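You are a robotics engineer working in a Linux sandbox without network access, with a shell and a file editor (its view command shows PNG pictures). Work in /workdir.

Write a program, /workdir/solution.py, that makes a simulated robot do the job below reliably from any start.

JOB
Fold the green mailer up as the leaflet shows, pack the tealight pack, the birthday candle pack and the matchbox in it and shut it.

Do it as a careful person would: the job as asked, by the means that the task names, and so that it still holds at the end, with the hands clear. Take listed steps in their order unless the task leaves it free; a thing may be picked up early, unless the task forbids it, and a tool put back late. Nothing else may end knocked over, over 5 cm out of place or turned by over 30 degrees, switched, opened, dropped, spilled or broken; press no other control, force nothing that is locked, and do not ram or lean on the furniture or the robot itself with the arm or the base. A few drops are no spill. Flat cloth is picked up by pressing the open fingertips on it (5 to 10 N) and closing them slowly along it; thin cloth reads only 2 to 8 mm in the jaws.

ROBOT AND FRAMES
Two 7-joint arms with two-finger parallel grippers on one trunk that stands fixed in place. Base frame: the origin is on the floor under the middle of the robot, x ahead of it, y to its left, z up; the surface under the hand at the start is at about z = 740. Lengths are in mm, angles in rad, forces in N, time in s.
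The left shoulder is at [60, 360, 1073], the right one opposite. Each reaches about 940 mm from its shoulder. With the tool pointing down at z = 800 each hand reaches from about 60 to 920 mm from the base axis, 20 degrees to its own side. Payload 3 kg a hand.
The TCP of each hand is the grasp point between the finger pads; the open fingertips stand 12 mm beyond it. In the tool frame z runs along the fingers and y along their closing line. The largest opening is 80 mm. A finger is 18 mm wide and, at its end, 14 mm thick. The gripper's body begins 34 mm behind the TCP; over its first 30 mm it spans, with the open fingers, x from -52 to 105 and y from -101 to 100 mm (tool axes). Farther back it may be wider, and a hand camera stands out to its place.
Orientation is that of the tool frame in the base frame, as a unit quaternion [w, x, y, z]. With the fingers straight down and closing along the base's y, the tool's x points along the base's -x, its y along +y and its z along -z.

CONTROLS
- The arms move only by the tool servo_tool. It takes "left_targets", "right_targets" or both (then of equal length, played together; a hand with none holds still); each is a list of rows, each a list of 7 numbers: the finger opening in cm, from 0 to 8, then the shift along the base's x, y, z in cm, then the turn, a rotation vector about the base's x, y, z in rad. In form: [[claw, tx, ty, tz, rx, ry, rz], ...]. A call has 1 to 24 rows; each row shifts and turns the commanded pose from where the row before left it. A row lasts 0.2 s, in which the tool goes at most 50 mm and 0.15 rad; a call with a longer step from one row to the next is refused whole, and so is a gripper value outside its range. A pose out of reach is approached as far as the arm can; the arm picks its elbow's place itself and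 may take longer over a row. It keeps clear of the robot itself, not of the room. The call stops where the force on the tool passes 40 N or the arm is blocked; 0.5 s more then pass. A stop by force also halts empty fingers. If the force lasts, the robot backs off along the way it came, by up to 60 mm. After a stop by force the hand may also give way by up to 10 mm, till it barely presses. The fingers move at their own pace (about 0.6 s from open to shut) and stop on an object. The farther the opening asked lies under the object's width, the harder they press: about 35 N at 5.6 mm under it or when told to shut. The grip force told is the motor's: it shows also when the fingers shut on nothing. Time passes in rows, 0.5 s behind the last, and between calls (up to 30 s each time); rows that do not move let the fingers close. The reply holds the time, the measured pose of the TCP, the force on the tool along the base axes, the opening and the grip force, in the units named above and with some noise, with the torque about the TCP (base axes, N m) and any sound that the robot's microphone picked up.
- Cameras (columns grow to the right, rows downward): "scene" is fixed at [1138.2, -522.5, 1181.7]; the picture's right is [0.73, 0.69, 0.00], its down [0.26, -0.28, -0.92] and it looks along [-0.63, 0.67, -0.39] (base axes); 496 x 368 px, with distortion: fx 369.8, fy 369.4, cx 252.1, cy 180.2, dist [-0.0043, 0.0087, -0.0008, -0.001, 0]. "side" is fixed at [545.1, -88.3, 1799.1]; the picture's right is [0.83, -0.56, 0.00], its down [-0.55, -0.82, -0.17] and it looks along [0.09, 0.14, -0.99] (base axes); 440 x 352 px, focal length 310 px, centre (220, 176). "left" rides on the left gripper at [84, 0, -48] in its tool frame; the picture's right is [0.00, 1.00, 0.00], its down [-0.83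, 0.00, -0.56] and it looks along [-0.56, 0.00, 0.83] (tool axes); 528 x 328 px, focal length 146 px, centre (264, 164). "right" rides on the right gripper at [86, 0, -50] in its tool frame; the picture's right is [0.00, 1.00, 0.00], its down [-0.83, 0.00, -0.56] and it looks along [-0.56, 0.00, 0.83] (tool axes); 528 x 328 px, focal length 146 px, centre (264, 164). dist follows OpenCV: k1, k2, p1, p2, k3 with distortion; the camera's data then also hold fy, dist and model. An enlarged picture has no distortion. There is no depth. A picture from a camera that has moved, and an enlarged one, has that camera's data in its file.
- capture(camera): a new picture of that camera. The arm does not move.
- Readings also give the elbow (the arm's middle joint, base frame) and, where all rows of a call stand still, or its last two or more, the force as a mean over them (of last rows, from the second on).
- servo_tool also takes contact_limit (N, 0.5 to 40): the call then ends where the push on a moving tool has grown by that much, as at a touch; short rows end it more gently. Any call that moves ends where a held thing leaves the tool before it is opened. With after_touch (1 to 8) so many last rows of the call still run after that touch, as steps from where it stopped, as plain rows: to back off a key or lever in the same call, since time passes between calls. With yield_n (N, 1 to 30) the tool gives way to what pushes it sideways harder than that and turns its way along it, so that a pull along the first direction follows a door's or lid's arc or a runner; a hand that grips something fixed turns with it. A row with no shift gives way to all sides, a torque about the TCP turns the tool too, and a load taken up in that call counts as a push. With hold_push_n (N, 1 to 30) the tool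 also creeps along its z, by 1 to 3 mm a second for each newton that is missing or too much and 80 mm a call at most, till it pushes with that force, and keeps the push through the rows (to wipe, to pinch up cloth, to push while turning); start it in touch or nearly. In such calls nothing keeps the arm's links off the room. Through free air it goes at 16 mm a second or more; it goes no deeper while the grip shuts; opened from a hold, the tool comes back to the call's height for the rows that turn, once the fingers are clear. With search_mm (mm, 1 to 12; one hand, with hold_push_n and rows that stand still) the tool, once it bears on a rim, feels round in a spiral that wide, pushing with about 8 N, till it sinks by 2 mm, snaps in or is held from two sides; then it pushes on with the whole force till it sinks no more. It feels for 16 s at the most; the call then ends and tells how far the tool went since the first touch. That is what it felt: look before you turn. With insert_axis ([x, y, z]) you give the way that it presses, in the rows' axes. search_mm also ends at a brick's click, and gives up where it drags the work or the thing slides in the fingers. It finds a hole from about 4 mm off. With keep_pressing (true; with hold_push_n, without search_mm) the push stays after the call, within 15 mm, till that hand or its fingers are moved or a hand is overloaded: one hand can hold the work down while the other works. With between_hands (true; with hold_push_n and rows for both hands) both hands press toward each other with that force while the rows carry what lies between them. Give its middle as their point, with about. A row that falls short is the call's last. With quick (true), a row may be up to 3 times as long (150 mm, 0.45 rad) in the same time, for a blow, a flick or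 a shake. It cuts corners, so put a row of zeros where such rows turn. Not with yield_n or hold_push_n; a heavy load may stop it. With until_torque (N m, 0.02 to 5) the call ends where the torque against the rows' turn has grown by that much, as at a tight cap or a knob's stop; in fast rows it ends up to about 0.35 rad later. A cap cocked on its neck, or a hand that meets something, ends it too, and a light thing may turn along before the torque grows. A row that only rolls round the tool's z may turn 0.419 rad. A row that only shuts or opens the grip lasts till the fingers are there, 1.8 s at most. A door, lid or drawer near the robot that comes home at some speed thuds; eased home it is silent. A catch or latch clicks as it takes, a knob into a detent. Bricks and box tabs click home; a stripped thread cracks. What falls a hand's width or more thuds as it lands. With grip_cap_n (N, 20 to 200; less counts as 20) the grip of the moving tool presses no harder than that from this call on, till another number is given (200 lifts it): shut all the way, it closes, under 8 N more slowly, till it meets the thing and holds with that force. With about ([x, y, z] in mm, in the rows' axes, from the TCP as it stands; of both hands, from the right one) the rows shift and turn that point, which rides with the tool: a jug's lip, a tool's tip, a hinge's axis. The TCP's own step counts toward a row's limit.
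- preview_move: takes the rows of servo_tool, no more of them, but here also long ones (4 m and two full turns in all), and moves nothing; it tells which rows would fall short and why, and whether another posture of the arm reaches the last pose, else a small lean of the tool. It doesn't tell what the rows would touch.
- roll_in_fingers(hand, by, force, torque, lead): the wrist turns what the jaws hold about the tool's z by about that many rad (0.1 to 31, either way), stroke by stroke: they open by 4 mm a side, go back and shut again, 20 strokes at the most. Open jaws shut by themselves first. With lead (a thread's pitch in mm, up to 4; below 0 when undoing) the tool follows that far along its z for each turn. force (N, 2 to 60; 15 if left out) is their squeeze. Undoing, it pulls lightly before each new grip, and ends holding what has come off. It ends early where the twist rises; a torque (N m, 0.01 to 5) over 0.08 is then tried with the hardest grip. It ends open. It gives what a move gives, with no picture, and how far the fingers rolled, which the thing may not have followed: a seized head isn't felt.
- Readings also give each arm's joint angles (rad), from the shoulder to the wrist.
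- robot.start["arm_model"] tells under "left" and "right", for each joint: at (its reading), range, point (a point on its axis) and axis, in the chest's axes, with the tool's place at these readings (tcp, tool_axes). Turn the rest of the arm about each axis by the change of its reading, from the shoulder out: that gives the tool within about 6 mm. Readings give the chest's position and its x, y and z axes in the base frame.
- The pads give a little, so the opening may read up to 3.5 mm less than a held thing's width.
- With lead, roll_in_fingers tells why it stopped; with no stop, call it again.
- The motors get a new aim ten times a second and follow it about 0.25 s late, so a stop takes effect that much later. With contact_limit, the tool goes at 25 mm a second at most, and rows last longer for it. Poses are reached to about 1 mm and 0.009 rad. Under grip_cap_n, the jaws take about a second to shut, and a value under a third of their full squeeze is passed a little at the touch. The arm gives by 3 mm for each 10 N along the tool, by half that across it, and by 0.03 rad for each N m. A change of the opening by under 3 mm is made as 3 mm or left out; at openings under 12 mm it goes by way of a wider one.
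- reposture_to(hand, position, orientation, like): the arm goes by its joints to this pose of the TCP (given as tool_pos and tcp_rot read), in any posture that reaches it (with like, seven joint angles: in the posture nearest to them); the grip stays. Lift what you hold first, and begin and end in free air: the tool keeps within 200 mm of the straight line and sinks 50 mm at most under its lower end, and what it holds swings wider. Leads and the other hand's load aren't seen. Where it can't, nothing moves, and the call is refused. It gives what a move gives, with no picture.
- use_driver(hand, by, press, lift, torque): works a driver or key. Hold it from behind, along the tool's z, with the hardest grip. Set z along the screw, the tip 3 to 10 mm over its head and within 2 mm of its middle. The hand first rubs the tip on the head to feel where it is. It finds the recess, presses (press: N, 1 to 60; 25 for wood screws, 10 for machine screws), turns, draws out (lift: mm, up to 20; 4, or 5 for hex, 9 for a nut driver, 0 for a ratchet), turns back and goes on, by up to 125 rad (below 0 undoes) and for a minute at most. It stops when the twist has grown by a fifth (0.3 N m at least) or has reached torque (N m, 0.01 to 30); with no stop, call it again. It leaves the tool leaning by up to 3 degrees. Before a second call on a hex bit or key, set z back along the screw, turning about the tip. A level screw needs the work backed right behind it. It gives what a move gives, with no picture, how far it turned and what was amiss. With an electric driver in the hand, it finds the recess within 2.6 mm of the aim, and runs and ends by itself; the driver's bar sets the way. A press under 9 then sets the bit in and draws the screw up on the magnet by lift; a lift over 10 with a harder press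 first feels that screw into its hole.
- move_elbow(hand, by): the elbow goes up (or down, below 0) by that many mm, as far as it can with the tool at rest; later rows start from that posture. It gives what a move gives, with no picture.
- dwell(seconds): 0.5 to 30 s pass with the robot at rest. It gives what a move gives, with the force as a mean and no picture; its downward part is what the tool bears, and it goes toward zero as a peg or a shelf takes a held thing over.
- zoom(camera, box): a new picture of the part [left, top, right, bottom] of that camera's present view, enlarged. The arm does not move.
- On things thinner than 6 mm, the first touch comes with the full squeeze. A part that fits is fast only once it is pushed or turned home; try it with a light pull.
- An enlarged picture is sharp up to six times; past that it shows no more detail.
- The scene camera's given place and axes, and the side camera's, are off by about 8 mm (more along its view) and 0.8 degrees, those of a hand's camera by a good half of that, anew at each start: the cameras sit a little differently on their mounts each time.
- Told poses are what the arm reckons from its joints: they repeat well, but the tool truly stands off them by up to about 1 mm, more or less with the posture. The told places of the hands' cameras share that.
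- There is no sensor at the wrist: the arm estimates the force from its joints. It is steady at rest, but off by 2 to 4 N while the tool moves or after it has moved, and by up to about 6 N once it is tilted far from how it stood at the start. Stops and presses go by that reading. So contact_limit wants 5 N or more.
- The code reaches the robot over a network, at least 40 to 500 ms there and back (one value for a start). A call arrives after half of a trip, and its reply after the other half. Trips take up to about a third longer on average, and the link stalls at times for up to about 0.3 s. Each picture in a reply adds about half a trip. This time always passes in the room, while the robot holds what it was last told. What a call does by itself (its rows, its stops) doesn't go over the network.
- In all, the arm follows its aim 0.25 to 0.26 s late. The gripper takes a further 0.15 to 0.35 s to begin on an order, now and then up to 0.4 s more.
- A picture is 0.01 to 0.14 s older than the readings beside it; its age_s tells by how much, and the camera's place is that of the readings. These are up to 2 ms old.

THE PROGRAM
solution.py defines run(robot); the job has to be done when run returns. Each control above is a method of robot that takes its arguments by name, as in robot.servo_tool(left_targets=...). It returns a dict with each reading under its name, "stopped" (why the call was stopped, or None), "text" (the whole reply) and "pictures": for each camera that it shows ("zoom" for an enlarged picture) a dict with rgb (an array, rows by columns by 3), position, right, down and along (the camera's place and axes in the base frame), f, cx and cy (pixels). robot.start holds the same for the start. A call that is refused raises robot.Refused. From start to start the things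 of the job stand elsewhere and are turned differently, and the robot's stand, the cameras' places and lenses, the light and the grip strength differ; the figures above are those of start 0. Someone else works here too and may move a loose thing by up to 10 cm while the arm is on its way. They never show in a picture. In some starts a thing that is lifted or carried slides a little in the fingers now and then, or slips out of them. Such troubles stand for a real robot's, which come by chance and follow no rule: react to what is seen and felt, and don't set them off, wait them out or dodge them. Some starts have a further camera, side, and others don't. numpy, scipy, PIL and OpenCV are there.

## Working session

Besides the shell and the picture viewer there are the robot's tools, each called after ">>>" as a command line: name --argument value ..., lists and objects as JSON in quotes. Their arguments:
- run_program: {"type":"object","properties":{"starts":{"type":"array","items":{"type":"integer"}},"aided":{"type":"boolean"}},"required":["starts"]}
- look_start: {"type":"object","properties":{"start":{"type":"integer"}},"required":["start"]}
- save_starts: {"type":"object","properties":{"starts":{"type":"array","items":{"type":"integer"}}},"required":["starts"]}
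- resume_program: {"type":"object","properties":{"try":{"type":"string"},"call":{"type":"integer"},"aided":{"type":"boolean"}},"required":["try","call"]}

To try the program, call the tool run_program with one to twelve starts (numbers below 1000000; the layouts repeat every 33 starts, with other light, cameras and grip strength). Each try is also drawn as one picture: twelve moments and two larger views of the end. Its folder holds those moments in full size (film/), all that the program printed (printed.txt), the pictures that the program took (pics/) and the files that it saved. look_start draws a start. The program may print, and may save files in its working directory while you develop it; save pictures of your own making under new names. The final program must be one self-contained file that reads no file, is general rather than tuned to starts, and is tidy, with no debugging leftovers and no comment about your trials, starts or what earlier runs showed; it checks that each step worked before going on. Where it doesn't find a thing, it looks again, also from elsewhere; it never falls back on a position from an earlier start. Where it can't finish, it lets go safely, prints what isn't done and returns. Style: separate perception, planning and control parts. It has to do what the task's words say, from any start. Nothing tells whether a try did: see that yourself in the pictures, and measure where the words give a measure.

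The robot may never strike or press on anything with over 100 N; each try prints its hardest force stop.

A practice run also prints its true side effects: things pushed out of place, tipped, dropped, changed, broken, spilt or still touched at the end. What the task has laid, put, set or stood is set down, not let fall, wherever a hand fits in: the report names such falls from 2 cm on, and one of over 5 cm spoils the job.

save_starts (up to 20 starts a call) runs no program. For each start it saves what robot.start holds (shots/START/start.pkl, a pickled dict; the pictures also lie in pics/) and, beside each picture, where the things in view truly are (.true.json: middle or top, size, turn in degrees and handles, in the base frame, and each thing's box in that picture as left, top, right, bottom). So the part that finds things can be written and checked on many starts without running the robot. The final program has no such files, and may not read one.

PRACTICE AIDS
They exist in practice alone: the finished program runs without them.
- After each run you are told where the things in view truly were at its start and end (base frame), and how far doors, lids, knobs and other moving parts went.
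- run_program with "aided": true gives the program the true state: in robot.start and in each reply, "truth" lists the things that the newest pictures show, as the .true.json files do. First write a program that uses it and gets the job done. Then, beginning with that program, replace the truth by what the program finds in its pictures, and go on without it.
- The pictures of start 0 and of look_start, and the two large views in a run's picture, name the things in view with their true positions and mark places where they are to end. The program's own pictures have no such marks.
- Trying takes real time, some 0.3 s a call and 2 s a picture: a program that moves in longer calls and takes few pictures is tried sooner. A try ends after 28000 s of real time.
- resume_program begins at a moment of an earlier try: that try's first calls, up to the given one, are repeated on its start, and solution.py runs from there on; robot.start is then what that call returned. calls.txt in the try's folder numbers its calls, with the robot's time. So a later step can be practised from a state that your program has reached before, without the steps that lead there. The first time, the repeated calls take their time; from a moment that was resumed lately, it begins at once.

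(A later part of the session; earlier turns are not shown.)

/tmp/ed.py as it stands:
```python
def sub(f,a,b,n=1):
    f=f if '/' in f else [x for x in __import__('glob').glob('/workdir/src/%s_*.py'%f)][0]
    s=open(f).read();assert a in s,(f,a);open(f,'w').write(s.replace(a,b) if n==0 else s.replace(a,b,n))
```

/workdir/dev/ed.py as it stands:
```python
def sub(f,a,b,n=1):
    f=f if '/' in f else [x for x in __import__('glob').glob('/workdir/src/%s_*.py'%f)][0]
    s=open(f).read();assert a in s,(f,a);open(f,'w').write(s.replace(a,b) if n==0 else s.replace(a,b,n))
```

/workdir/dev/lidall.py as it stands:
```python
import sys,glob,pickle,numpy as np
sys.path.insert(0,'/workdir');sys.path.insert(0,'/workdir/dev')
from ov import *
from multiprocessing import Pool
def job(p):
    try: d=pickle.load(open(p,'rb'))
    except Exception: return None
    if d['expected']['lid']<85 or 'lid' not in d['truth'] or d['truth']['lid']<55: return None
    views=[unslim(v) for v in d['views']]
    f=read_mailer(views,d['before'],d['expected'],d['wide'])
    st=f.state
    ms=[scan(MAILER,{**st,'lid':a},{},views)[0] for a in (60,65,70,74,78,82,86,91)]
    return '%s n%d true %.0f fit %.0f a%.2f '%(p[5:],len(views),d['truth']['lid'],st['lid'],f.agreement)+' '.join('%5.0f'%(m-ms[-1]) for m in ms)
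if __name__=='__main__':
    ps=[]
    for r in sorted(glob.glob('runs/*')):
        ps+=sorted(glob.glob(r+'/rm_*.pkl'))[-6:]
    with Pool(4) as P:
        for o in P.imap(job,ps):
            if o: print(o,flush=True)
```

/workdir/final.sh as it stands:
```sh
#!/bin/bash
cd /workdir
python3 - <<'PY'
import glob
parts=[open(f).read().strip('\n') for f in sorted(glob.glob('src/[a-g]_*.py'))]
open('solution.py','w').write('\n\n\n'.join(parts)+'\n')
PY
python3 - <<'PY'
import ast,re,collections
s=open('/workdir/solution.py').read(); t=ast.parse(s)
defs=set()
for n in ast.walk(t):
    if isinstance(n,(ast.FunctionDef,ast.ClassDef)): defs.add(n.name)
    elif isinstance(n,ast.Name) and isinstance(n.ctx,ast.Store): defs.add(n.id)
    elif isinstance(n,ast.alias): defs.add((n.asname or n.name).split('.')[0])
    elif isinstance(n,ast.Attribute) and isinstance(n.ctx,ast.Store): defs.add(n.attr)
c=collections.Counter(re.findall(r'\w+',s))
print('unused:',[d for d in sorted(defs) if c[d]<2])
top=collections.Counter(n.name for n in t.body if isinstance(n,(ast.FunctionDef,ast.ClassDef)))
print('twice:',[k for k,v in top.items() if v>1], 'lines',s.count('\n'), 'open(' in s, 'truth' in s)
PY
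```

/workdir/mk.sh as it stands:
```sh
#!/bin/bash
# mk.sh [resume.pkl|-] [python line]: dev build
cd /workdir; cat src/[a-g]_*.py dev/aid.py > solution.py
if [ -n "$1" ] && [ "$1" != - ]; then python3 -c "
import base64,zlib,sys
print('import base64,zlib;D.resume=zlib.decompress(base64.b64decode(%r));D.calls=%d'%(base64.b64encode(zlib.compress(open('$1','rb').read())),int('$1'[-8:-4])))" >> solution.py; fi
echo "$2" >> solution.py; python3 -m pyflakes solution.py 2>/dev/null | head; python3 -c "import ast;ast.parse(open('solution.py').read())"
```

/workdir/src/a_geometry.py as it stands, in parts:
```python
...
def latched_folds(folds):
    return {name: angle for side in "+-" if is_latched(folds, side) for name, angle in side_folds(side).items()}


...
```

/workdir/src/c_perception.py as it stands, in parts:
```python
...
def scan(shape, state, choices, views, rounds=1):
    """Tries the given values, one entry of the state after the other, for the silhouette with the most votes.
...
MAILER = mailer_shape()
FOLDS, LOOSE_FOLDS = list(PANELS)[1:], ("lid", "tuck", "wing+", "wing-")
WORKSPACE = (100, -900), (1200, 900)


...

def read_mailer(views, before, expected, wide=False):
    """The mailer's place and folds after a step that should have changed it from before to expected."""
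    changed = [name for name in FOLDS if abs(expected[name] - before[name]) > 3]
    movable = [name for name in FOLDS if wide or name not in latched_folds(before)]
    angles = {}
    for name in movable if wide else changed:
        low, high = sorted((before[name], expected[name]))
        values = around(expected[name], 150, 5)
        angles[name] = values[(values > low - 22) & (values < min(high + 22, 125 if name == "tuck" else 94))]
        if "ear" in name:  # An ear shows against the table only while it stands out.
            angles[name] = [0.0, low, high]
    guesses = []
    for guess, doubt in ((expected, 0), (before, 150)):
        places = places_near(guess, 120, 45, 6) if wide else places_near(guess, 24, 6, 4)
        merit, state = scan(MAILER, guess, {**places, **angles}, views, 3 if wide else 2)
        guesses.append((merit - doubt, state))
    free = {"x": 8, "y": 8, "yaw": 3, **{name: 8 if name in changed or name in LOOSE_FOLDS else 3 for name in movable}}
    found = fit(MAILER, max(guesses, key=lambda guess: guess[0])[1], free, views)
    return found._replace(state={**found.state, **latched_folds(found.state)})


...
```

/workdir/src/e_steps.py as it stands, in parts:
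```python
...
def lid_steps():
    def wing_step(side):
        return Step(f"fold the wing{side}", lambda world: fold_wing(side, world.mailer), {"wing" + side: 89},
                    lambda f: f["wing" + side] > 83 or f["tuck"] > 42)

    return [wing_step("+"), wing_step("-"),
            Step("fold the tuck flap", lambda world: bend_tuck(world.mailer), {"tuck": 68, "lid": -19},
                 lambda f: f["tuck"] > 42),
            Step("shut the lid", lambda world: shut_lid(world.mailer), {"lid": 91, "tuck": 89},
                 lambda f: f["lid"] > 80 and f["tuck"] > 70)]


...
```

```bash
cd /workdir && for s in 20 21 22 23 24; do echo "== $s"; awk '{printf "%s", ($4=="dwell"?"D":$4=="servo_tool"?"s":$4=="zoom"||$4=="capture"?"":"r")}' runs/111_start$s/calls.txt | sed -E 's/r+/ /g'; echo; done; grep -n "roll" runs/112_start23/trace.txt | cut -c1-170 | tail -42
```

```text
== 20
 sssssssssssssssssDssss ssssssss sssssssssssss ssssssssssssDssss ssssssss sssssssDssss ssssssDssss sssssssssssssssDsssssss ssssssssssssssDssssssDsDsDsssssss sssssssDsssss sssssssDsssss sssssssssssssssDsssssss ssssssssssssssDssssssDsDsDsssssss sssssssssssssss ssssssss ssssssssssssss ssssssss sssss sssssssss ssssssssssssss sssssssDssss sssssssDssssss sssssssssssssssDsssss
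== 21
 sssssssssssss sssssssss sssssssssssssssssDssss sssssssss ssssssssssssDssss ssssssss sssssssDssss ssssssDssss sssssssssssssssDsssssss ssssssssssssssDssssssDsDsDsssssss sssssssDsssss sssssssDsssss sssssssssssssssDsssssss ssssssssssssssDssssssDsDsDsssssss ssssssssssssss ssssssssssssss ssssssssssssss sssssssDssss sssssssDssss sssssssDssssss sssssssssssssssDsssss
== 22
 sssssssssssssssssDssss ssssssss sssssssssssss ssssssssssssDssss ssssssss sssssssDssss ssssssDssss sssssssssssssssDsssssss ssssssssssssssDssssssDsDsDsssssss sssssssDsssss sssssssDsssss sssssssssssssssDsssssss sssssssssssssDssssssDsDsDsssssss ssssssssssssss ssssssssssssss ssssssssssssss sssssssss sssssssDssss sssssssDssssss sssssssssssssssDsssss
== 23
 sssssssssssssssssDssss sssssssss sssssssssssss ssssssssssssDssss sssssssDssss ssssssDssss sssssssssssssssDsssssss sssssssssssssDssssssDsDsDsssssss sssssssDsssss ssssssss sssssssDsssss sssssssssssssssDsssssss sssssssssssssDssssssDsDsDsssssss ssssssssssssss ssssssssssssss ssssssssssssss sssssssDssss sssssssDssssss sssssssssssssssDsssss sssssssDsssss sssssssDsssss sssssssDsssss sssssssDsssss sssssssDsssss
== 24
 sssssssssssssssssDssss ssssssss sssssssssssss ssssssssssssDssss ssssssss sssssssDssss ssssssDssss sssssssssssssssDsssssss sssssssssssssDssssssDsDsDsssssss sssssssss sssssssDsssss sssssssDsssss sssssssssssssssDsssssss sssssssssssssDssssssDsDsDsssssss ssssssssssssss ssssssss ssssssssssssss ssssssss ssssssss ssssssssssssss ssssssss sssssssDssss sssssssDssssss sssssssssssssssDsssss
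161:#295 roll- dwe F=88 w+=44 @0.6,5.5,-1.4,z0 l(-84,2,33.7)w14.5 f(-1,-2,20) r(128,61,40.6)w3.0 f(5,0,0)
162:#296 roll- ser F=88 w+=44 @-0.9,3.0,-1.0,z0 l(-85,-1,33.9)w26.5 f(2,1,5) r(126,59,40.5)w3.0 f(-0,-2,2)
163:#297 roll- ser w+=44 @-0.1,3.4,-0.8,z1 l(-86,-2,82.6)w26.5 f(3,1,2) r(127,60,40.6)w3.0 f(0,-2,2)
164:#298 roll- ser fe+=-12 w+=44 @-0.1,3.4,-0.6,z1 l(-165,-62,100.6)w26.5 f(4,-0,2) r(127,60,40.6)w3.0 f(1,-2,2)
165:#299 roll- ser fe+=-12 w+=44 @-0.0,2.7,-0.6,z4 l(-165,-61,100.4)w26.5 f(3,1,2) r(126,60,44.5)w3.0 f(2,-1,-2)
166:#300 roll- ser fe+=-12 w+=44 @0.1,3.4,-0.9,z0 l(-165,-61,100.4)w26.5 f(3,1,2) r(126,60,44.4)w40.0 f(3,-0,-2)
167:#301 roll- ser fe+=-12 w+=44 @-0.1,3.4,-0.8,z0 l(-165,-61,100.3)w26.5 f(2,1,3) r(144,60,84.0)w40.0 f(1,-1,-1)
168:#302 roll- ser F=88 lid=-7 w+=44 @0.1,3.2,-1.0,z0
242:#430 roll+ rep lid=-9 fe+=88 be+=84 o+=46 i+=36 w+=86 @0.8,-0.6,0.5,z0
243:#431 roll+ rep lid=-9 i+=36 w+=86 @0.6,-0.7,-0.0,z0
244:#432 roll+ ser lid=-9 i+=36 w+=86 @0.6,-0.7,-0.0,z0
245:#433 roll+ ser lid=-9 be+=84 o+=46 i+=36 @0.6,-0.5,0.2,z0 l(-79,-54,96.2)w40.0 f(4,-1,2) r(232,0,64.7)w60.0 f(1,-1,-1)
246:#438 roll+ ser B=88 fe+=88 o+=46 i+=36 t-=88 @-0.3,-0.1,0.6,z0 l(-59,-56,58.8)w40.0 f(4,-0,2) r(232,0,65.0)w60.0 f(1,-1,-2)
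247:#439 roll+ ser B=88 fe+=88 o+=46 i+=36 t-=88 @-0.5,2.1,0.0,z1 l(-59,-56,59.4)w3.0 f(3,0,4) r(231,0,65.0)w60.0 f(1,-1,-2)
248:#440 roll+ ser B=88 fe+=88 be+=84 o+=46 i+=36 t-=88 @-0.5,1.1,-0.1,z2 l(-59,-58,58.5)w3.0 f(4,1,10) r(231,-0,65.0)w60.0 f(1,-1,-2)
249:#441 roll+ ser t+=13 i+=77 w+=144 t-=88 @-1.7,1.1,0.2,z0 l(-60,-58,58.3)w3.0 f(1,2,8) r(102,0,66.2)w60.0 f(5,-2,2)
250:#442 roll+ ser t+=11 i+=82 w+=118 t-=88 @-1.6,0.9,-0.0,z1 l(-60,-58,58.3)w3.0 f(0,0,10) r(73,0,64.4)w60.0 f(1,-1,-1)
251:#443 roll+ ser B=87 o+=88 t+=10 i+=131 t-=88 @-1.8,1.3,0.2,z0 l(-60,-58,58.3)w3.0 f(2,1,10) r(70,0,42.3)w40.0 f(2,0,1)
252:#444 roll+ ser B=87 t+=36 i+=131 t-=88 @0.1,1.2,-0.0,z0 l(-59,-58,58.3)w3.0 f(7,1,10) r(82,-0,41.4)w16.5 f(-3,-4,0)
253:#445 roll+ ser B=87 t+=42 i+=127 t-=88 @0.1,1.2,-0.0,z0 l(-58,-58,58.3)w3.0 f(8,1,10) r(83,-0,40.5)w15.0 f(-4,-6,2)
254:#446 roll+ ser B=87 t+=53 i+=125 t-=88 @-0.8,1.2,0.2,z1 l(-59,-58,58.4)w3.0 f(2,-0,2) r(84,1,37.0)w9.8 f(2,-2,1) stopped in row 9 (right hand): the held thing left th
255:#447 roll+ ser B=87 t+=42 i+=120 t-=88 @-0.6,1.3,0.3,z1 l(-59,-58,58.4)w3.0 f(2,0,2) r(84,1,37.8)w33.8 f(2,-3,5)
256:#448 roll+ ser B=87 t+=92 i+=69 t-=88 @-0.7,2.1,0.5,z1 l(-58,-58,58.5)w3.0 f(3,2,2) r(81,1,33.0)w33.5 f(1,-8,24)
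257:#449 roll+ dwe B=87 t+=92 i+=69 t-=88 @-0.7,2.1,0.5,z1 l(-58,-58,58.4)w3.0 f(3,2,2) r(82,2,33.0)w33.5 f(2,-6,24)
258:#450 roll+ ser B=87 t+=84 i+=79 t-=88 @-0.5,2.1,0.4,z1 l(-58,-58,58.3)w3.0 f(4,1,2) r(83,1,34.0)w33.8 f(-2,-1,4)
259:#451 roll+ ser B=87 t+=79 t-=88 @0.3,2.1,0.3,z0 l(-58,-58,58.3)w3.0 f(5,1,2) r(83,1,34.5)w20.0 f(-2,-1,4)
260:#452 roll+ ser B=87 t+=71 i+=109 t-=88 @-0.7,2.1,0.5,z1 l(-59,-58,58.5)w3.0 f(1,-0,3) r(85,1,35.1)w9.2 f(3,-2,3)
261:#453 roll+ ser B=87 t+=71 i+=109 t-=88 @-1.7,1.9,0.5,z1 l(-59,-58,58.6)w3.0 f(1,0,3) r(84,1,35.0)w9.2 f(5,-3,17)
262:#454 roll+ ser B=87 t+=80 i+=101 t-=88 @-1.8,2.3,0.8,z1 l(-60,-58,58.8)w3.0 f(1,1,3) r(84,2,34.3)w9.5 f(6,-5,28) click, click
263:#455 roll+ ser B=88 i+=92 t-=88 @-1.8,2.3,0.9,z1 l(-59,-58,58.6)w3.0 f(1,-0,2) r(83,2,33.2)w14.5 f(4,-4,19)
264:#456 roll+ dwe B=88 i+=92 t-=88 @-1.8,2.3,0.9,z1 l(-59,-58,58.6)w3.0 f(1,-0,2) r(83,2,33.2)w14.5 f(4,-4,19)
265:#457 roll+ ser B=88 i+=92 t-=88 @-1.8,2.5,0.9,z1 l(-59,-58,58.6)w3.0 f(1,0,2) r(83,3,33.2)w14.5 f(4,-5,21)
266:#458 roll+ dwe B=88 i+=92 t-=88 @-1.6,2.5,1.0,z1 l(-59,-58,58.5)w3.0 f(1,0,2) r(83,3,33.2)w14.5 f(4,-5,21)
267:#459 roll+ ser B=88 i+=92 t-=88 @-1.6,2.5,1.0,z1 l(-59,-58,58.5)w3.0 f(1,0,2) r(83,3,33.2)w14.5 f(4,-4,19)
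268:#460 roll+ dwe B=88 i+=92 t-=88 @-1.6,2.5,1.0,z1 l(-59,-58,58.5)w3.0 f(1,0,2) r(83,3,33.2)w14.5 f(4,-4,19)
269:#461 roll+ ser B=88 t+=88 i+=92 t-=88 @-0.7,2.1,0.5,z1 l(-59,-58,58.5)w3.0 f(3,-0,2) r(85,-1,33.5)w26.5 f(0,1,3)
270:#462 roll+ ser t+=88 i+=92 w+=112 t-=88 @-0.5,1.4,0.3,z1 l(-59,-58,58.5)w3.0 f(2,-1,2) r(86,-2,83.6)w26.5 f(0,-1,-0)
271:#463 roll+ ser t+=88 i+=92 w+=88 t-=88 @0.1,1.2,-0.0,z1 l(-59,-58,58.4)w3.0 f(4,-1,1) r(165,-62,100.1)w26.5 f(0,-1,0)
272:#464 roll+ ser t+=88 i+=92 t-=88 @0.2,0.4,0.2,z3 l(-58,-58,61.1)w3.0 f(3,-0,1) r(165,-62,100.2)w26.5 f(1,-1,0)
273:#465 roll+ ser t+=88 i+=92 w+=88 t-=88 @0.4,1.5,0.1,z0 l(-58,-58,60.9)w40.0 f(3,-0,1) r(165,-62,100.2)w26.5 f(1,-1,0)
274:#466 roll+ ser t+=88 i+=92 w+=88 t-=88 @0.3,1.5,0.2,z0 l(-79,-57,99.2)w40.0 f(2,0,0) r(165,-62,100.1)w26.5 f(-0,-1,1)
275:#467 roll+ ser lid=-9 t+=88 i+=92 w+=88 t-=88 @0.4,1.3,0.5,z0
```

```bash
cd /workdir && python3 - <<'EOF'
exec(open('/workdir/dev/ed.py').read())
sub('c','''def read_mailer(views, before, expected, wide=False):''','''def lid_angle(views, state):
    """A lid that is nearly shut hardly stands out of the box's outline, so the area that it covers decides."""
    if state["lid"] < LID_AJAR - 8:
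        return state["lid"]
    shut, ajar = (scan(MAILER, {**state, "lid": angle}, {}, views)[0] for angle in (LID_SHUT, LID_AJAR))
    return LID_SHUT if shut - ajar > SURE_AREA else min(state["lid"], LID_AJAR)


def read_mailer(views, before, expected, wide=False):''')
sub('c','''    return found._replace(state={**found.state, **latched_folds(found.state)})''','''    state = {**found.state, **latched_folds(found.state)}
    return found._replace(state={**state, "lid": lid_angle(views, state)})''')
sub('c','''WORKSPACE = (100, -900), (1200, 900)
''','''LID_SHUT, LID_AJAR, SURE_AREA = 91.0, 78.0, 700.0
WORKSPACE = (100, -900), (1200, 900)
''')
sub('src/e_steps.py','''{"lid": 91, "tuck": 89},
                 lambda f: f["lid"] > 80 and f["tuck"] > 70)]''','''{"lid": LID_SHUT, "tuck": 89},
                 lambda f: f["lid"] > LID_AJAR and f["tuck"] > 70)]''')
EOF
./final.sh; sed -i "s/    ms=.*/    ms=[0]/" dev/lidall.py; OMP_NUM_THREADS=1 timeout 560 python dev/lidall.py | awk '{print $4,$6}' | sort | uniq -c
```

```text
unused: []
twice: [] lines 2379 True False
      1 74 74
      3 75 75
      1 75 76
      1 75 77
      1 75 78
      1 76 75
      1 76 76
      2 76 77
      1 77 77
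     35 91 91
      3 92 91
```

```bash
cd /workdir && cp solution.py final_v2.py && rm -rf src_bak_113 && cp -r src src_bak_113
```

```text
(no output)
```

>>> run_program --starts '[25,26,27,28]' --aided false

```text
start 25: the program ran to its end; ended at 1254 s after 780 calls; force stops 0; side effects: none; picture: runs/113_start25/film.png
truly, at the start (base frame, mm): green mailer middle [605.0, 238.0, 741.0], turned -54.0 degrees; tealight pack middle [837.0, -21.0, 749.0], turned -40.0 degrees; green mailer inside top [608.0, 241.0, 743.0], turned -54.0 degrees; birthday candle pack middle [880.0, 128.0, 748.0], turned 145.0 degrees; matchbox middle [635.0, -5.0, 748.0], turned 66.0 degrees; green mailer left wall top middle [513.0, 366.0, 741.0], turned to 0.0 degrees (shut 90.0, open 0.0); green mailer left outer wall middle [534.0, 337.0, 741.0], turned to -0.0 degrees (shut 90.0, open 0.0); green mailer left inner wall middle [493.0, 395.0, 741.0], turned to 0.0 degrees (shut 90.0, open 0.0); green mailer left back ear middle [613.0, 381.0, 741.0], turned to 0.0 degrees (shut 90.0, open 0.0); green mailer left front ear middle [467.0, 276.0, 741.0], turned to -0.0 degrees (shut 90.0, open 0.0); green mailer right front ear middle [596.0, 95.0, 741.0], turned to -0.0 degrees (shut 90.0, open 0.0); green mailer back wall middle [679.0, 292.0, 741.0], turned to -0.0 degrees (shut 90.0, open 0.0); green mailer front wall middle [530.0, 185.0, 741.0], turned to 0.0 degrees (shut 90.0, open 0.0); green mailer left lid wing middle [694.0, 427.0, 741.0], turned to 0.0 degrees (shut 90.0, open 0.0); green mailer lid middle [752.0, 344.0, 741.0], turned to -0.0 degrees (shut 90.0, open 0.0); green mailer right inner wall middle [716.0, 82.0, 741.0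], turned to 0.0 degrees (shut 90.0, open 0.0)
truly, at the end (base frame, mm): green mailer middle [559.0, 122.0, 741.0], turned -74.0 degrees; tealight pack middle [570.0, 101.0, 752.0], turned -166.0 degrees; green mailer inside top [563.0, 123.0, 743.0], turned -74.0 degrees; birthday candle pack middle [558.0, 144.0, 751.0], turned -165.0 degrees; matchbox middle [570.0, 101.0, 770.0], turned -164.0 degrees; green mailer lid middle [559.0, 122.0, 804.0], turned to 91.3 degrees (shut 90.0, open 0.0); green mailer left wall top middle [535.0, 204.0, 807.0], turned to 88.6 degrees (shut 90.0, open 0.0); green mailer right wall top middle [583.0, 40.0, 807.0], turned to 88.1 degrees (shut 90.0, open 0.0); green mailer front wall middle [502.0, 105.0, 774.0], turned to 89.4 degrees (shut 90.0, open 0.0); green mailer tuck flap middle [505.0, 106.0, 773.0], turned to 88.3 degrees (shut 90.0, open 0.0); green mailer left lid wing middle [538.0, 196.0, 780.0], turned to 89.1 degrees (shut 90.0, open 0.0); green mailer right lid wing middle [581.0, 48.0, 780.0], turned to 89.5 degrees (shut 90.0, open 0.0); green mailer back wall middle [615.0, 138.0, 774.0], turned to 91.0 degrees (shut 90.0, open 0.0); green mailer left inner wall middle [536.0, 200.0, 775.0], turned to 90.7 degrees (shut 90.0, open 0.0); green mailer right inner wall middle [582.0, 44.0, 775.0], turned to 91.3 degrees (shut 90.0, open 0.0); green mailer left outer wall middle [534.0, 207.0, 774.0], turned to 89.6 degrees (shut 90.0, open 0.0)
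truly, parts that move: green mailer left wall top turns from 90 (shut) to 0 (open) degrees: 0 at the start, -1.3 to 91.4 on the way, 88.6 at the end; green mailer left outer wall turns from 90 (shut) to 0 (open) degrees: -0 at the start, -0 to 90.4 on the way, 89.6 at the end; green mailer left inner wall turns from 90 (shut) to 0 (open) degrees: 0 at the start, 0 to 128.9 on the way, 90.7 at the end; green mailer left back ear turns from 90 (shut) to 0 (open) degrees: 0 at the start, -13.7 to 135 on the way, 89.5 at the end; green mailer left front ear turns from 90 (shut) to 0 (open) degrees: -0 at the start, -17.4 to 145.8 on the way, 89.5 at the end; green mailer right front ear turns from 90 (shut) to 0 (open) degrees: -0 at the start, -17.4 to 135.4 on the way, 89.5 at the end; green mailer back wall turns from 90 (shut) to 0 (open) degrees: -0 at the start, -0 to 104.3 on the way, 91 at the end; green mailer front wall turns from 90 (shut) to 0 (open) degrees: 0 at the start, 0 to 144.3 on the way, 89.4 at the end
The mailer is folded, packed and shut.

start 26: the program ran to its end; ended at 235 s after 291 calls; force stops 0; side effects: none; picture: runs/113_start26/film.png
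truly, at the start (base frame, mm): green mailer middle [661.0, 167.0, 741.0], turned 6.0 degrees; tealight pack middle [723.0, -156.0, 749.0], turned 152.0 degrees; green mailer inside top [661.0, 171.0, 743.0], turned 6.0 degrees; birthday candle pack middle [747.0, -56.0, 748.0], turned -51.0 degrees; matchbox middle [633.0, -69.0, 748.0], turned 135.0 degrees; green mailer back wall middle [651.0, 258.0, 741.0], turned to -0.0 degrees (shut 90.0, open 0.0); green mailer left lid wing middle [541.0, 337.0, 741.0], turned to 0.0 degrees (shut 90.0, open 0.0); green mailer lid middle [641.0, 347.0, 741.0], turned to -0.0 degrees (shut 90.0, open 0.0); green mailer left back ear middle [541.0, 244.0, 741.0], turned to 0.0 degrees (shut 90.0, open 0.0); green mailer tuck flap middle [631.0, 433.0, 741.0], turned to -0.0 degrees (shut 90.0, open 0.0); green mailer left outer wall middle [541.0, 153.0, 741.0], turned to -0.0 degrees (shut 90.0, open 0.0); green mailer right lid wing middle [742.0, 359.0, 741.0], turned to 0.0 degrees (shut 90.0, open 0.0); green mailer left wall top middle [505.0, 149.0, 741.0], turned to 0.0 degrees (shut 90.0, open 0.0); green mailer right back ear middle [762.0, 269.0, 741.0], turned to 0.0 degrees (shut 90.0, open 0.0); green mailer left inner wall middle [470.0, 145.0, 741.0], turned to 0.0 degrees (shut 90.0, open 0.0); green mailer right outer wall middle [782.0, 180.0, 741.0], turned to -0.0 degrees (shut 90.0, open 0.0)
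truly, at the end (base frame, mm): green mailer middle [661.0, 167.0, 741.0], turned 6.0 degrees; tealight pack middle [723.0, -156.0, 749.0], turned 152.0 degrees; green mailer inside top [661.0, 171.0, 743.0], turned 6.0 degrees; birthday candle pack middle [737.0, -45.0, 748.0], turned -50.0 degrees; matchbox middle [633.0, -69.0, 748.0], turned 135.0 degrees; green mailer front wall middle [672.0, 76.0, 741.0], turned to 0.0 degrees (shut 90.0, open 0.0); green mailer right front ear middle [782.0, 90.0, 741.0], turned to -0.0 degrees (shut 90.0, open 0.0); green mailer left front ear middle [561.0, 65.0, 741.0], turned to -0.0 degrees (shut 90.0, open 0.0); green mailer right outer wall middle [782.0, 180.0, 741.0], turned to -0.0 degrees (shut 90.0, open 0.0); yellow tea towel middle [983.0, 53.0, 761.0], its own corners [[992.0, 178.0, 741.0], [1021.0, 82.0, 741.0], [1083.0, 25.0, 741.0], [820.0, -29.0, 741.0]], 24% lying open; green mailer right wall top middle [817.0, 184.0, 741.0], turned to 0.0 degrees (shut 90.0, open 0.0); green mailer right inner wall middle [852.0, 188.0, 741.0], turned to 0.0 degrees (shut 90.0, open 0.0); green mailer left outer wall middle [541.0, 153.0, 741.0], turned to -0.0 degrees (shut 90.0, open 0.0); green mailer left wall top middle [505.0, 149.0, 741.0], turned to 0.0 degrees (shut 90.0, open 0.0); green mailer back wall middle [651.0, 258.0, 741.0], turned to -0.0 degrees (shut 90.0, open 0.0); green mailer right back ear middle [762.0, 269.0, 741.0], turned to 0.0 degrees (shut 90.0, open 0.0)
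truly, parts that move: green mailer back wall turns from 90 (shut) to 0 (open) degrees: -0 at the start, -0 to -0 on the way, -0 at the end; green mailer left lid wing turns from 90 (shut) to 0 (open) degrees: 0 at the start, 0 to 0 on the way, 0 at the end; green mailer lid turns from 90 (shut) to 0 (open) degrees: -0 at the start, -0 to -0 on the way, -0 at the end; green mailer left back ear turns from 90 (shut) to 0 (open) degrees: 0 at the start, 0 to 0 on the way, 0 at the end; green mailer tuck flap turns from 90 (shut) to 0 (open) degrees: -0 at the start, -0 to -0 on the way, -0 at the end; green mailer left outer wall turns from 90 (shut) to 0 (open) degrees: -0 at the start, -0 to -0 on the way, -0 at the end; green mailer right lid wing turns from 90 (shut) to 0 (open) degrees: 0 at the start, 0 to 0 on the way, 0 at the end; green mailer left wall top turns from 90 (shut) to 0 (open) degrees: 0 at the start, 0 to 0 on the way, 0 at the end
Stopped: could not move the birthday candle pack. Still to do: stand the front wall up, stand the back wall up, turn the back_ear+ in, turn the front_ear+ in, raise the side+, roll the side+ in, turn the back_ear- in, turn the front_ear- in, raise the side-, roll the side- in, pack the birthday candle pack, pack the tealight pack, pack the matchbox, fold the wing+, fold the wing-, fold the tuck flap, shut the lid.

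start 27: the program ran to its end; ended at 1304 s after 796 calls; force stops 0; side effects: none; picture: runs/113_start27/film.png
truly, at the start (base frame, mm): green mailer middle [687.0, 150.0, 741.0], turned 53.0 degrees; tealight pack middle [900.0, 73.0, 749.0], turned -33.0 degrees; green mailer inside top [683.0, 152.0, 743.0], turned 53.0 degrees; birthday candle pack middle [786.0, -45.0, 748.0], turned 169.0 degrees; matchbox middle [732.0, -129.0, 748.0], turned 53.0 degrees; green mailer left lid wing middle [480.0, 178.0, 741.0], turned to 0.0 degrees (shut 90.0, open 0.0); green mailer lid middle [541.0, 258.0, 741.0], turned to -0.0 degrees (shut 90.0, open 0.0); green mailer back wall middle [613.0, 205.0, 741.0], turned to -0.0 degrees (shut 90.0, open 0.0); green mailer left back ear middle [548.0, 115.0, 741.0], turned to 0.0 degrees (shut 90.0, open 0.0); green mailer tuck flap middle [473.0, 310.0, 741.0], turned to -0.0 degrees (shut 90.0, open 0.0); green mailer right lid wing middle [602.0, 340.0, 741.0], turned to 0.0 degrees (shut 90.0, open 0.0); green mailer right back ear middle [681.0, 293.0, 741.0], turned to 0.0 degrees (shut 90.0, open 0.0); green mailer left outer wall middle [614.0, 53.0, 741.0], turned to -0.0 degrees (shut 90.0, open 0.0); green mailer left wall top middle [592.0, 24.0, 741.0], turned to 0.0 degrees (shut 90.0, open 0.0); green mailer left inner wall middle [571.0, -4.0, 741.0], turned to 0.0 degrees (shut 90.0, open 0.0); green mailer right outer wall middle [759.0, 246.0, 741.0], turned to -0.0 degrees (shut 90.0, open 0.0)
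truly, at the end (base frame, mm): green mailer middle [561.0, 92.0, 741.0], turned -84.0 degrees; tealight pack middle [568.0, 67.0, 752.0], turned -173.0 degrees; green mailer inside top [565.0, 92.0, 743.0], turned -84.0 degrees; birthday candle pack middle [562.0, 115.0, 751.0], turned -175.0 degrees; matchbox middle [561.0, 66.0, 770.0], turned 6.0 degrees; green mailer lid middle [562.0, 92.0, 804.0], turned to 91.5 degrees (shut 90.0, open 0.0); green mailer left wall top middle [552.0, 177.0, 807.0], turned to 88.9 degrees (shut 90.0, open 0.0); green mailer right wall top middle [570.0, 7.0, 806.0], turned to 94.7 degrees (shut 90.0, open 0.0); green mailer front wall middle [502.0, 86.0, 774.0], turned to 89.4 degrees (shut 90.0, open 0.0); green mailer tuck flap middle [505.0, 86.0, 773.0], turned to 88.1 degrees (shut 90.0, open 0.0); green mailer left lid wing middle [554.0, 169.0, 780.0], turned to 89.1 degrees (shut 90.0, open 0.0); green mailer right lid wing middle [570.0, 15.0, 780.0], turned to 88.1 degrees (shut 90.0, open 0.0); green mailer back wall middle [619.0, 98.0, 774.0], turned to 90.8 degrees (shut 90.0, open 0.0); green mailer left inner wall middle [553.0, 173.0, 775.0], turned to 90.5 degrees (shut 90.0, open 0.0); green mailer right inner wall middle [569.0, 10.0, 774.0], turned to 85.5 degrees (shut 90.0, open 0.0); green mailer left outer wall middle [552.0, 180.0, 774.0], turned to 89.6 degrees (shut 90.0, open 0.0)
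truly, parts that move: green mailer left lid wing turns from 90 (shut) to 0 (open) degrees: 0 at the start, 0 to 149.9 on the way, 89.1 at the end; green mailer lid turns from 90 (shut) to 0 (open) degrees: -0 at the start, -38.4 to 91.5 on the way, 91.5 at the end; green mailer back wall turns from 90 (shut) to 0 (open) degrees: -0 at the start, -0 to 105.6 on the way, 90.8 at the end; green mailer left back ear turns from 90 (shut) to 0 (open) degrees: 0 at the start, -1.1 to 134 on the way, 89.5 at the end; green mailer tuck flap turns from 90 (shut) to 0 (open) degrees: -0 at the start, -10.8 to 130.7 on the way, 88.1 at the end; green mailer right lid wing turns from 90 (shut) to 0 (open) degrees: 0 at the start, 0 to 147.2 on the way, 88.1 at the end; green mailer right back ear turns from 90 (shut) to 0 (open) degrees: 0 at the start, -13.7 to 130.6 on the way, 89.5 at the end; green mailer left outer wall turns from 90 (shut) to 0 (open) degrees: -0 at the start, -0 to 90.4 on the way, 89.6 at the end
The mailer is folded, packed and shut.

start 28: the program ran to its end; ended at 1136 s after 686 calls; force stops 0; side effects: none; picture: runs/113_start28/film.png
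truly, at the start (base frame, mm): green mailer middle [513.0, -186.0, 741.0], turned -111.0 degrees; tealight pack middle [351.0, -418.0, 749.0], turned -128.0 degrees; green mailer inside top [517.0, -187.0, 743.0], turned -111.0 degrees; birthday candle pack middle [432.0, -501.0, 748.0], turned -93.0 degrees; matchbox middle [559.0, -407.0, 748.0], turned 39.0 degrees; green mailer left outer wall middle [557.0, -73.0, 741.0], turned to -0.0 degrees (shut 90.0, open 0.0); green mailer left front ear middle [469.0, -50.0, 741.0], turned to -0.0 degrees (shut 90.0, open 0.0); green mailer left wall top middle [570.0, -39.0, 741.0], turned to 0.0 degrees (shut 90.0, open 0.0); green mailer left inner wall middle [583.0, -7.0, 741.0], turned to 0.0 degrees (shut 90.0, open 0.0); green mailer right inner wall middle [444.0, -365.0, 741.0], turned to 0.0 degrees (shut 90.0, open 0.0); green mailer left back ear middle [638.0, -115.0, 741.0], turned to 0.0 degrees (shut 90.0, open 0.0); green mailer front wall middle [428.0, -153.0, 741.0], turned to 0.0 degrees (shut 90.0, open 0.0); green mailer right wall top middle [457.0, -332.0, 741.0], turned to 0.0 degrees (shut 90.0, open 0.0); green mailer back wall middle [599.0, -219.0, 741.0], turned to -0.0 degrees (shut 90.0, open 0.0); green mailer right outer wall middle [470.0, -299.0, 741.0], turned to -0.0 degrees (shut 90.0, open 0.0); green mailer right back ear middle [557.0, -322.0, 741.0], turned to 0.0 degrees (shut 90.0, open 0.0)
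truly, at the end (base frame, mm): green mailer middle [569.0, -66.0, 741.0], turned -97.0 degrees; tealight pack middle [567.0, -92.0, 752.0], turned -7.0 degrees; green mailer inside top [573.0, -66.0, 743.0], turned -97.0 degrees; birthday candle pack middle [574.0, -42.0, 751.0], turned -7.0 degrees; matchbox middle [558.0, -87.0, 770.0], turned -9.0 degrees; green mailer lid middle [569.0, -66.0, 804.0], turned to 91.3 degrees (shut 90.0, open 0.0); green mailer right wall top middle [559.0, -150.0, 807.0], turned to 87.9 degrees (shut 90.0, open 0.0); green mailer left wall top middle [579.0, 19.0, 807.0], turned to 87.9 degrees (shut 90.0, open 0.0); green mailer front wall middle [510.0, -59.0, 774.0], turned to 89.4 degrees (shut 90.0, open 0.0); green mailer tuck flap middle [513.0, -59.0, 773.0], turned to 88.3 degrees (shut 90.0, open 0.0); green mailer right lid wing middle [561.0, -143.0, 780.0], turned to 89.1 degrees (shut 90.0, open 0.0); green mailer left lid wing middle [578.0, 10.0, 780.0], turned to 91.4 degrees (shut 90.0, open 0.0); green mailer back wall middle [627.0, -72.0, 774.0], turned to 91.0 degrees (shut 90.0, open 0.0); green mailer right inner wall middle [559.0, -147.0, 775.0], turned to 91.4 degrees (shut 90.0, open 0.0); green mailer left inner wall middle [578.0, 15.0, 775.0], turned to 91.5 degrees (shut 90.0, open 0.0); green mailer right outer wall middle [559.0, -154.0, 774.0], turned to 89.6 degrees (shut 90.0, open 0.0)
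truly, parts that move: green mailer left outer wall turns from 90 (shut) to 0 (open) degrees: -0 at the start, -0.6 to 90.5 on the way, 89.6 at the end; green mailer left front ear turns from 90 (shut) to 0 (open) degrees: -0 at the start, -22.8 to 135 on the way, 89.5 at the end; green mailer left wall top turns from 90 (shut) to 0 (open) degrees: 0 at the start, -1.1 to 90.8 on the way, 87.9 at the end; green mailer left inner wall turns from 90 (shut) to 0 (open) degrees: 0 at the start, 0 to 129.9 on the way, 91.5 at the end; green mailer right inner wall turns from 90 (shut) to 0 (open) degrees: 0 at the start, 0 to 130.8 on the way, 91.4 at the end; green mailer left back ear turns from 90 (shut) to 0 (open) degrees: 0 at the start, -1.1 to 132.5 on the way, 89.5 at the end; green mailer front wall turns from 90 (shut) to 0 (open) degrees: 0 at the start, 0 to 146.3 on the way, 89.4 at the end; green mailer right wall top turns from 90 (shut) to 0 (open) degrees: 0 at the start, -0.3 to 91.1 on the way, 87.9 at the end
The mailer is folded, packed and shut.
```

View /workdir/runs/113_start26/film.png

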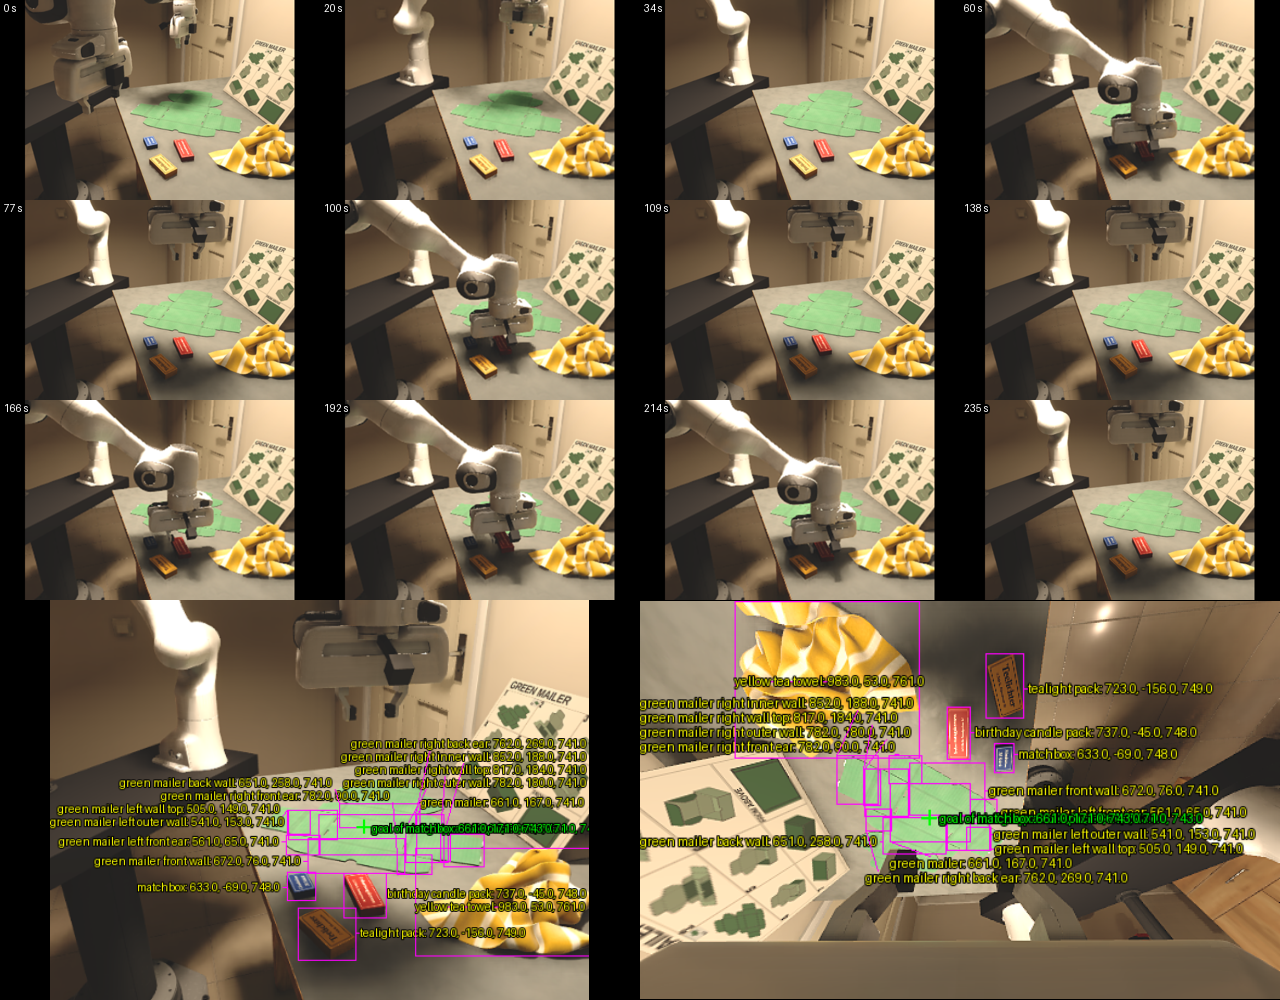

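```bash
cd /workdir && cat runs/113_start26/printed.txt; awk '{printf "%s", ($4=="dwell"?"D":$4=="servo_tool"?"s":$4=="zoom"||$4=="capture"?"":"r")}' runs/113_start26/calls.txt | sed -E 's/r+/ /g'; echo; cat dev/sim.py; cat dev/rnd.py; ./mk.sh - "D.loud=True;MOST_STEPS=4"
```

```text
Stopped: could not move the birthday candle pack. Still to do: stand the front wall up, stand the back wall up, turn the back_ear+ in, turn the front_ear+ in, raise the side+, roll the side+ in, turn the back_ear- in, turn the front_ear- in, raise the side-, roll the side- in, pack the birthday candle pack, pack the tealight pack, pack the matchbox, fold the wing+, fold the wing-, fold the tuck flap, shut the lid.
 ssssssssssssss ssssssssssssss ssssssssssssss ssssssssssssss ssssssssssssss ssssssssssssss
exec(open('/workdir/dev/off.py').read())
import sys
WS=pickle.load(open('/workdir/dev/worlds.pkl','rb'))
def world_of(s):
    m,packs,tab,fixed=WS[s];st=start(s)
    return Planner({h:Arm(st,h) for h in HANDS}),World({**dict.fromkeys(list(PANELS)[1:],0.),**m},{p:packs[p.name] for p in PACKS},{},tab,fixed),{h:np.array(st[h+'_joint angles']) for h in HANDS}
def short(n): return n.replace('slide the mailer to ','>').replace('the ','').replace('birthday ','').replace(' pack','').replace('stand ','').replace('turn ','').replace('fold ','').replace(' up','').replace(' in','').replace(' wall','').replace('_ear','E').replace(' side','')
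def simulate(s):
    pl,w,now=world_of(s);out=[];t0=time.time()
    try:
        for i in range(45):
            t=time.time();a=next_step(pl,w,now)
            if a is None: break
            p=pl.choose(a.scripts(w),w.frame,w.without(a.pack).room(),now)
            if p is None: raise Failure('no plan for '+a.name)
            for h,q in p.route: now[h]=q
            now.update({h:q[-1] for h,q in p.postures.items()})
            w=w.changed(a.result);o=short(a.name)
            if 'x' in a.result: o='>%d,%d,%d'%tuple(w.place)
            elif a.slot: w=w.without(a.pack)._replace(packed={**w.packed,a.pack:dict(zip("xyz",a.slot),yaw=90)})
            elif a.pack:
                M=p.script.moves;dr=len(M)<9;sp=frame_of(w.packs[a.pack])[:3,3]+w.frame[:3,:3]@(M[-3].work[0].p-M[3].work[0].p);w=w._replace(packs={**w.packs,a.pack:{**w.packs[a.pack],'x':sp[0],'y':sp[1]}});o+=' %s%d,%d'%('drag' if dr else '',*sp[:2])
            out.append(o+('(%.1f)'%p.score if p.score<.5 else '')+('[%ds]'%(time.time()-t) if time.time()-t>15 else ''))
    except Failure as e: out.append('FAIL '+str(e))
    out=' '.join(out).replace('backE+ frontE+ raise+ roll+','SIDE+').replace('backE- frontE- raise- roll-','SIDE-').replace('wing+ wing- tuck flap shut lid','LID').replace('a wing back','BACK').replace('pack ','')
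    print(s,out,'%ds'%(time.time()-t0),flush=True);return pl,w,now
if __name__=='__main__':
    for s in sys.argv[1:]: simulate(int(s))
import sys
args=sys.argv[1:];sys.argv=sys.argv[:1]
src=open('/workdir/dev/sim.py').read();exec(src[:src.index("if __name__")])
base_world=world_of
def world_of(seed):
    r=np.random.default_rng(seed);s=seed%20;pl,w,now=base_world(s);home=w
    while True:
        d=np.r_[r.uniform(-60,60,2),r.uniform(-180,180) if r.random()<.25 else r.uniform(-35,35)]
        v=home.placed(home.place+d);card=apply(v.frame,mailer_points(v.mailer))
        if spatial.cKDTree(np.vstack([v.fixed,ROBOT_STAND])).query(card)[0].min()<12 or inside(v.table,card).min()<0 or v.place[0]<400: continue
        C=np.array([[p['x'],p['y']] for p in home.packs.values()]).mean(0);packs={};pts=[card,v.fixed]
        for p in PACKS:
            for _ in range(200):
                st={**home.packs[p],**dict(zip(('x','y'),C+r.uniform(-150,150,2))),'yaw':r.uniform(-180,180)};P=pack_points(p,st)
                if st['x']<880 and st['x']>350 and inside(v.table,P).min()>20 and spatial.cKDTree(np.vstack(pts)[:,:2]).query(P[:,:2])[0].min()>18: packs[p]=st;pts.append(P);break
        if len(packs)==3: return pl,v._replace(packs=packs),now
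if __name__=='__main__':
    for s in args: simulate(int(s))
```

>>> run_program --starts '[26]' --aided true

```text
start 26: the program ran to its end; ended at 217 s after 186 calls; force stops 0; side effects: none; picture: runs/114_start26/film.png
truly, at the start (base frame, mm): green mailer middle [661.0, 167.0, 741.0], turned 6.0 degrees; tealight pack middle [723.0, -156.0, 749.0], turned 152.0 degrees; green mailer inside top [661.0, 171.0, 743.0], turned 6.0 degrees; birthday candle pack middle [747.0, -56.0, 748.0], turned -51.0 degrees; matchbox middle [633.0, -69.0, 748.0], turned 135.0 degrees; green mailer back wall middle [651.0, 258.0, 741.0], turned to -0.0 degrees (shut 90.0, open 0.0); green mailer left lid wing middle [541.0, 337.0, 741.0], turned to 0.0 degrees (shut 90.0, open 0.0); green mailer lid middle [641.0, 347.0, 741.0], turned to -0.0 degrees (shut 90.0, open 0.0); green mailer left back ear middle [541.0, 244.0, 741.0], turned to 0.0 degrees (shut 90.0, open 0.0); green mailer tuck flap middle [631.0, 433.0, 741.0], turned to -0.0 degrees (shut 90.0, open 0.0); green mailer left outer wall middle [541.0, 153.0, 741.0], turned to -0.0 degrees (shut 90.0, open 0.0); green mailer right lid wing middle [742.0, 359.0, 741.0], turned to 0.0 degrees (shut 90.0, open 0.0); green mailer left wall top middle [505.0, 149.0, 741.0], turned to 0.0 degrees (shut 90.0, open 0.0); green mailer right back ear middle [762.0, 269.0, 741.0], turned to 0.0 degrees (shut 90.0, open 0.0); green mailer left inner wall middle [470.0, 145.0, 741.0], turned to 0.0 degrees (shut 90.0, open 0.0); green mailer right outer wall middle [782.0, 180.0, 741.0], turned to -0.0 degrees (shut 90.0, open 0.0)
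truly, at the end (base frame, mm): green mailer middle [485.0, 270.0, 742.0], turned -86.0 degrees; tealight pack middle [723.0, -156.0, 749.0], turned 152.0 degrees; green mailer inside top [489.0, 270.0, 743.0], turned -86.0 degrees; birthday candle pack middle [740.0, -45.0, 748.0], turned -52.0 degrees; matchbox middle [605.0, -37.0, 748.0], turned 135.0 degrees; green mailer front wall middle [424.0, 266.0, 774.0], turned to 87.1 degrees (shut 90.0, open 0.0); green mailer right front ear middle [427.0, 155.0, 772.0], turned to -11.6 degrees (shut 90.0, open 0.0); green mailer left front ear middle [411.0, 376.0, 772.0], turned to -11.6 degrees (shut 90.0, open 0.0); green mailer right outer wall middle [493.0, 150.0, 742.0], turned to 0.2 degrees (shut 90.0, open 0.0); green mailer right wall top middle [496.0, 114.0, 742.0], turned to 0.0 degrees (shut 90.0, open 0.0); green mailer back wall middle [576.0, 277.0, 742.0], turned to -0.0 degrees (shut 90.0, open 0.0); green mailer left outer wall middle [476.0, 391.0, 742.0], turned to 0.2 degrees (shut 90.0, open 0.0); green mailer right inner wall middle [498.0, 79.0, 742.0], turned to 0.0 degrees (shut 90.0, open 0.0); green mailer right back ear middle [583.0, 166.0, 742.0], turned to 0.3 degrees (shut 90.0, open 0.0); green mailer left wall top middle [474.0, 427.0, 742.0], turned to 0.0 degrees (shut 90.0, open 0.0); green mailer left back ear middle [567.0, 387.0, 742.0], turned to 0.2 degrees (shut 90.0, open 0.0)
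truly, parts that move: green mailer back wall turns from 90 (shut) to 0 (open) degrees: -0 at the start, -0 to 0.1 on the way, -0 at the end; green mailer left lid wing turns from 90 (shut) to 0 (open) degrees: 0 at the start, 0 to 0.1 on the way, 0.1 at the end; green mailer lid turns from 90 (shut) to 0 (open) degrees: -0 at the start, -0 to -0 on the way, 0 at the end; green mailer left back ear turns from 90 (shut) to 0 (open) degrees: 0 at the start, 0 to 0.2 on the way, 0.2 at the end; green mailer tuck flap turns from 90 (shut) to 0 (open) degrees: -0 at the start, -0 to -0 on the way, -0 at the end; green mailer left outer wall turns from 90 (shut) to 0 (open) degrees: -0 at the start, -0 to 0.8 on the way, 0.2 at the end; green mailer right lid wing turns from 90 (shut) to 0 (open) degrees: 0 at the start, 0 to 0 on the way, 0 at the end; green mailer left wall top turns from 90 (shut) to 0 (open) degrees: 0 at the start, 0 to 0 on the way, 0 at the end
4 cams e0.4,0.5,0.2
#44 move candle r1.0 a[ 0. -0.] c[ 1. -1.] ok0.94 e0,1,0 p0,4,-0
#86 move matchbox r1.1 a[0. 0.] c[ 0. -0.] ok0.90 e0,1,0 p1,3,-1
#126 front r1.0 ok0.87 e1,1,0 F=87 fe-=-5/-12
#162 >a wing l1.1 ok0.85 e-0,-1,0 at 484,269,-85
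Stopped: the job takes too many steps. Still to do: stand the back wall up, turn the back_ear+ in, turn the front_ear+ in, raise the side+, roll the side+ in, turn the back_ear- in, turn the front_ear- in, raise the side-, roll the side- in, pack the birthday candle pack, pack the tealight pack, pack the matchbox, fold the wing+, fold the wing-, fold the tuck flap, shut the lid.
```

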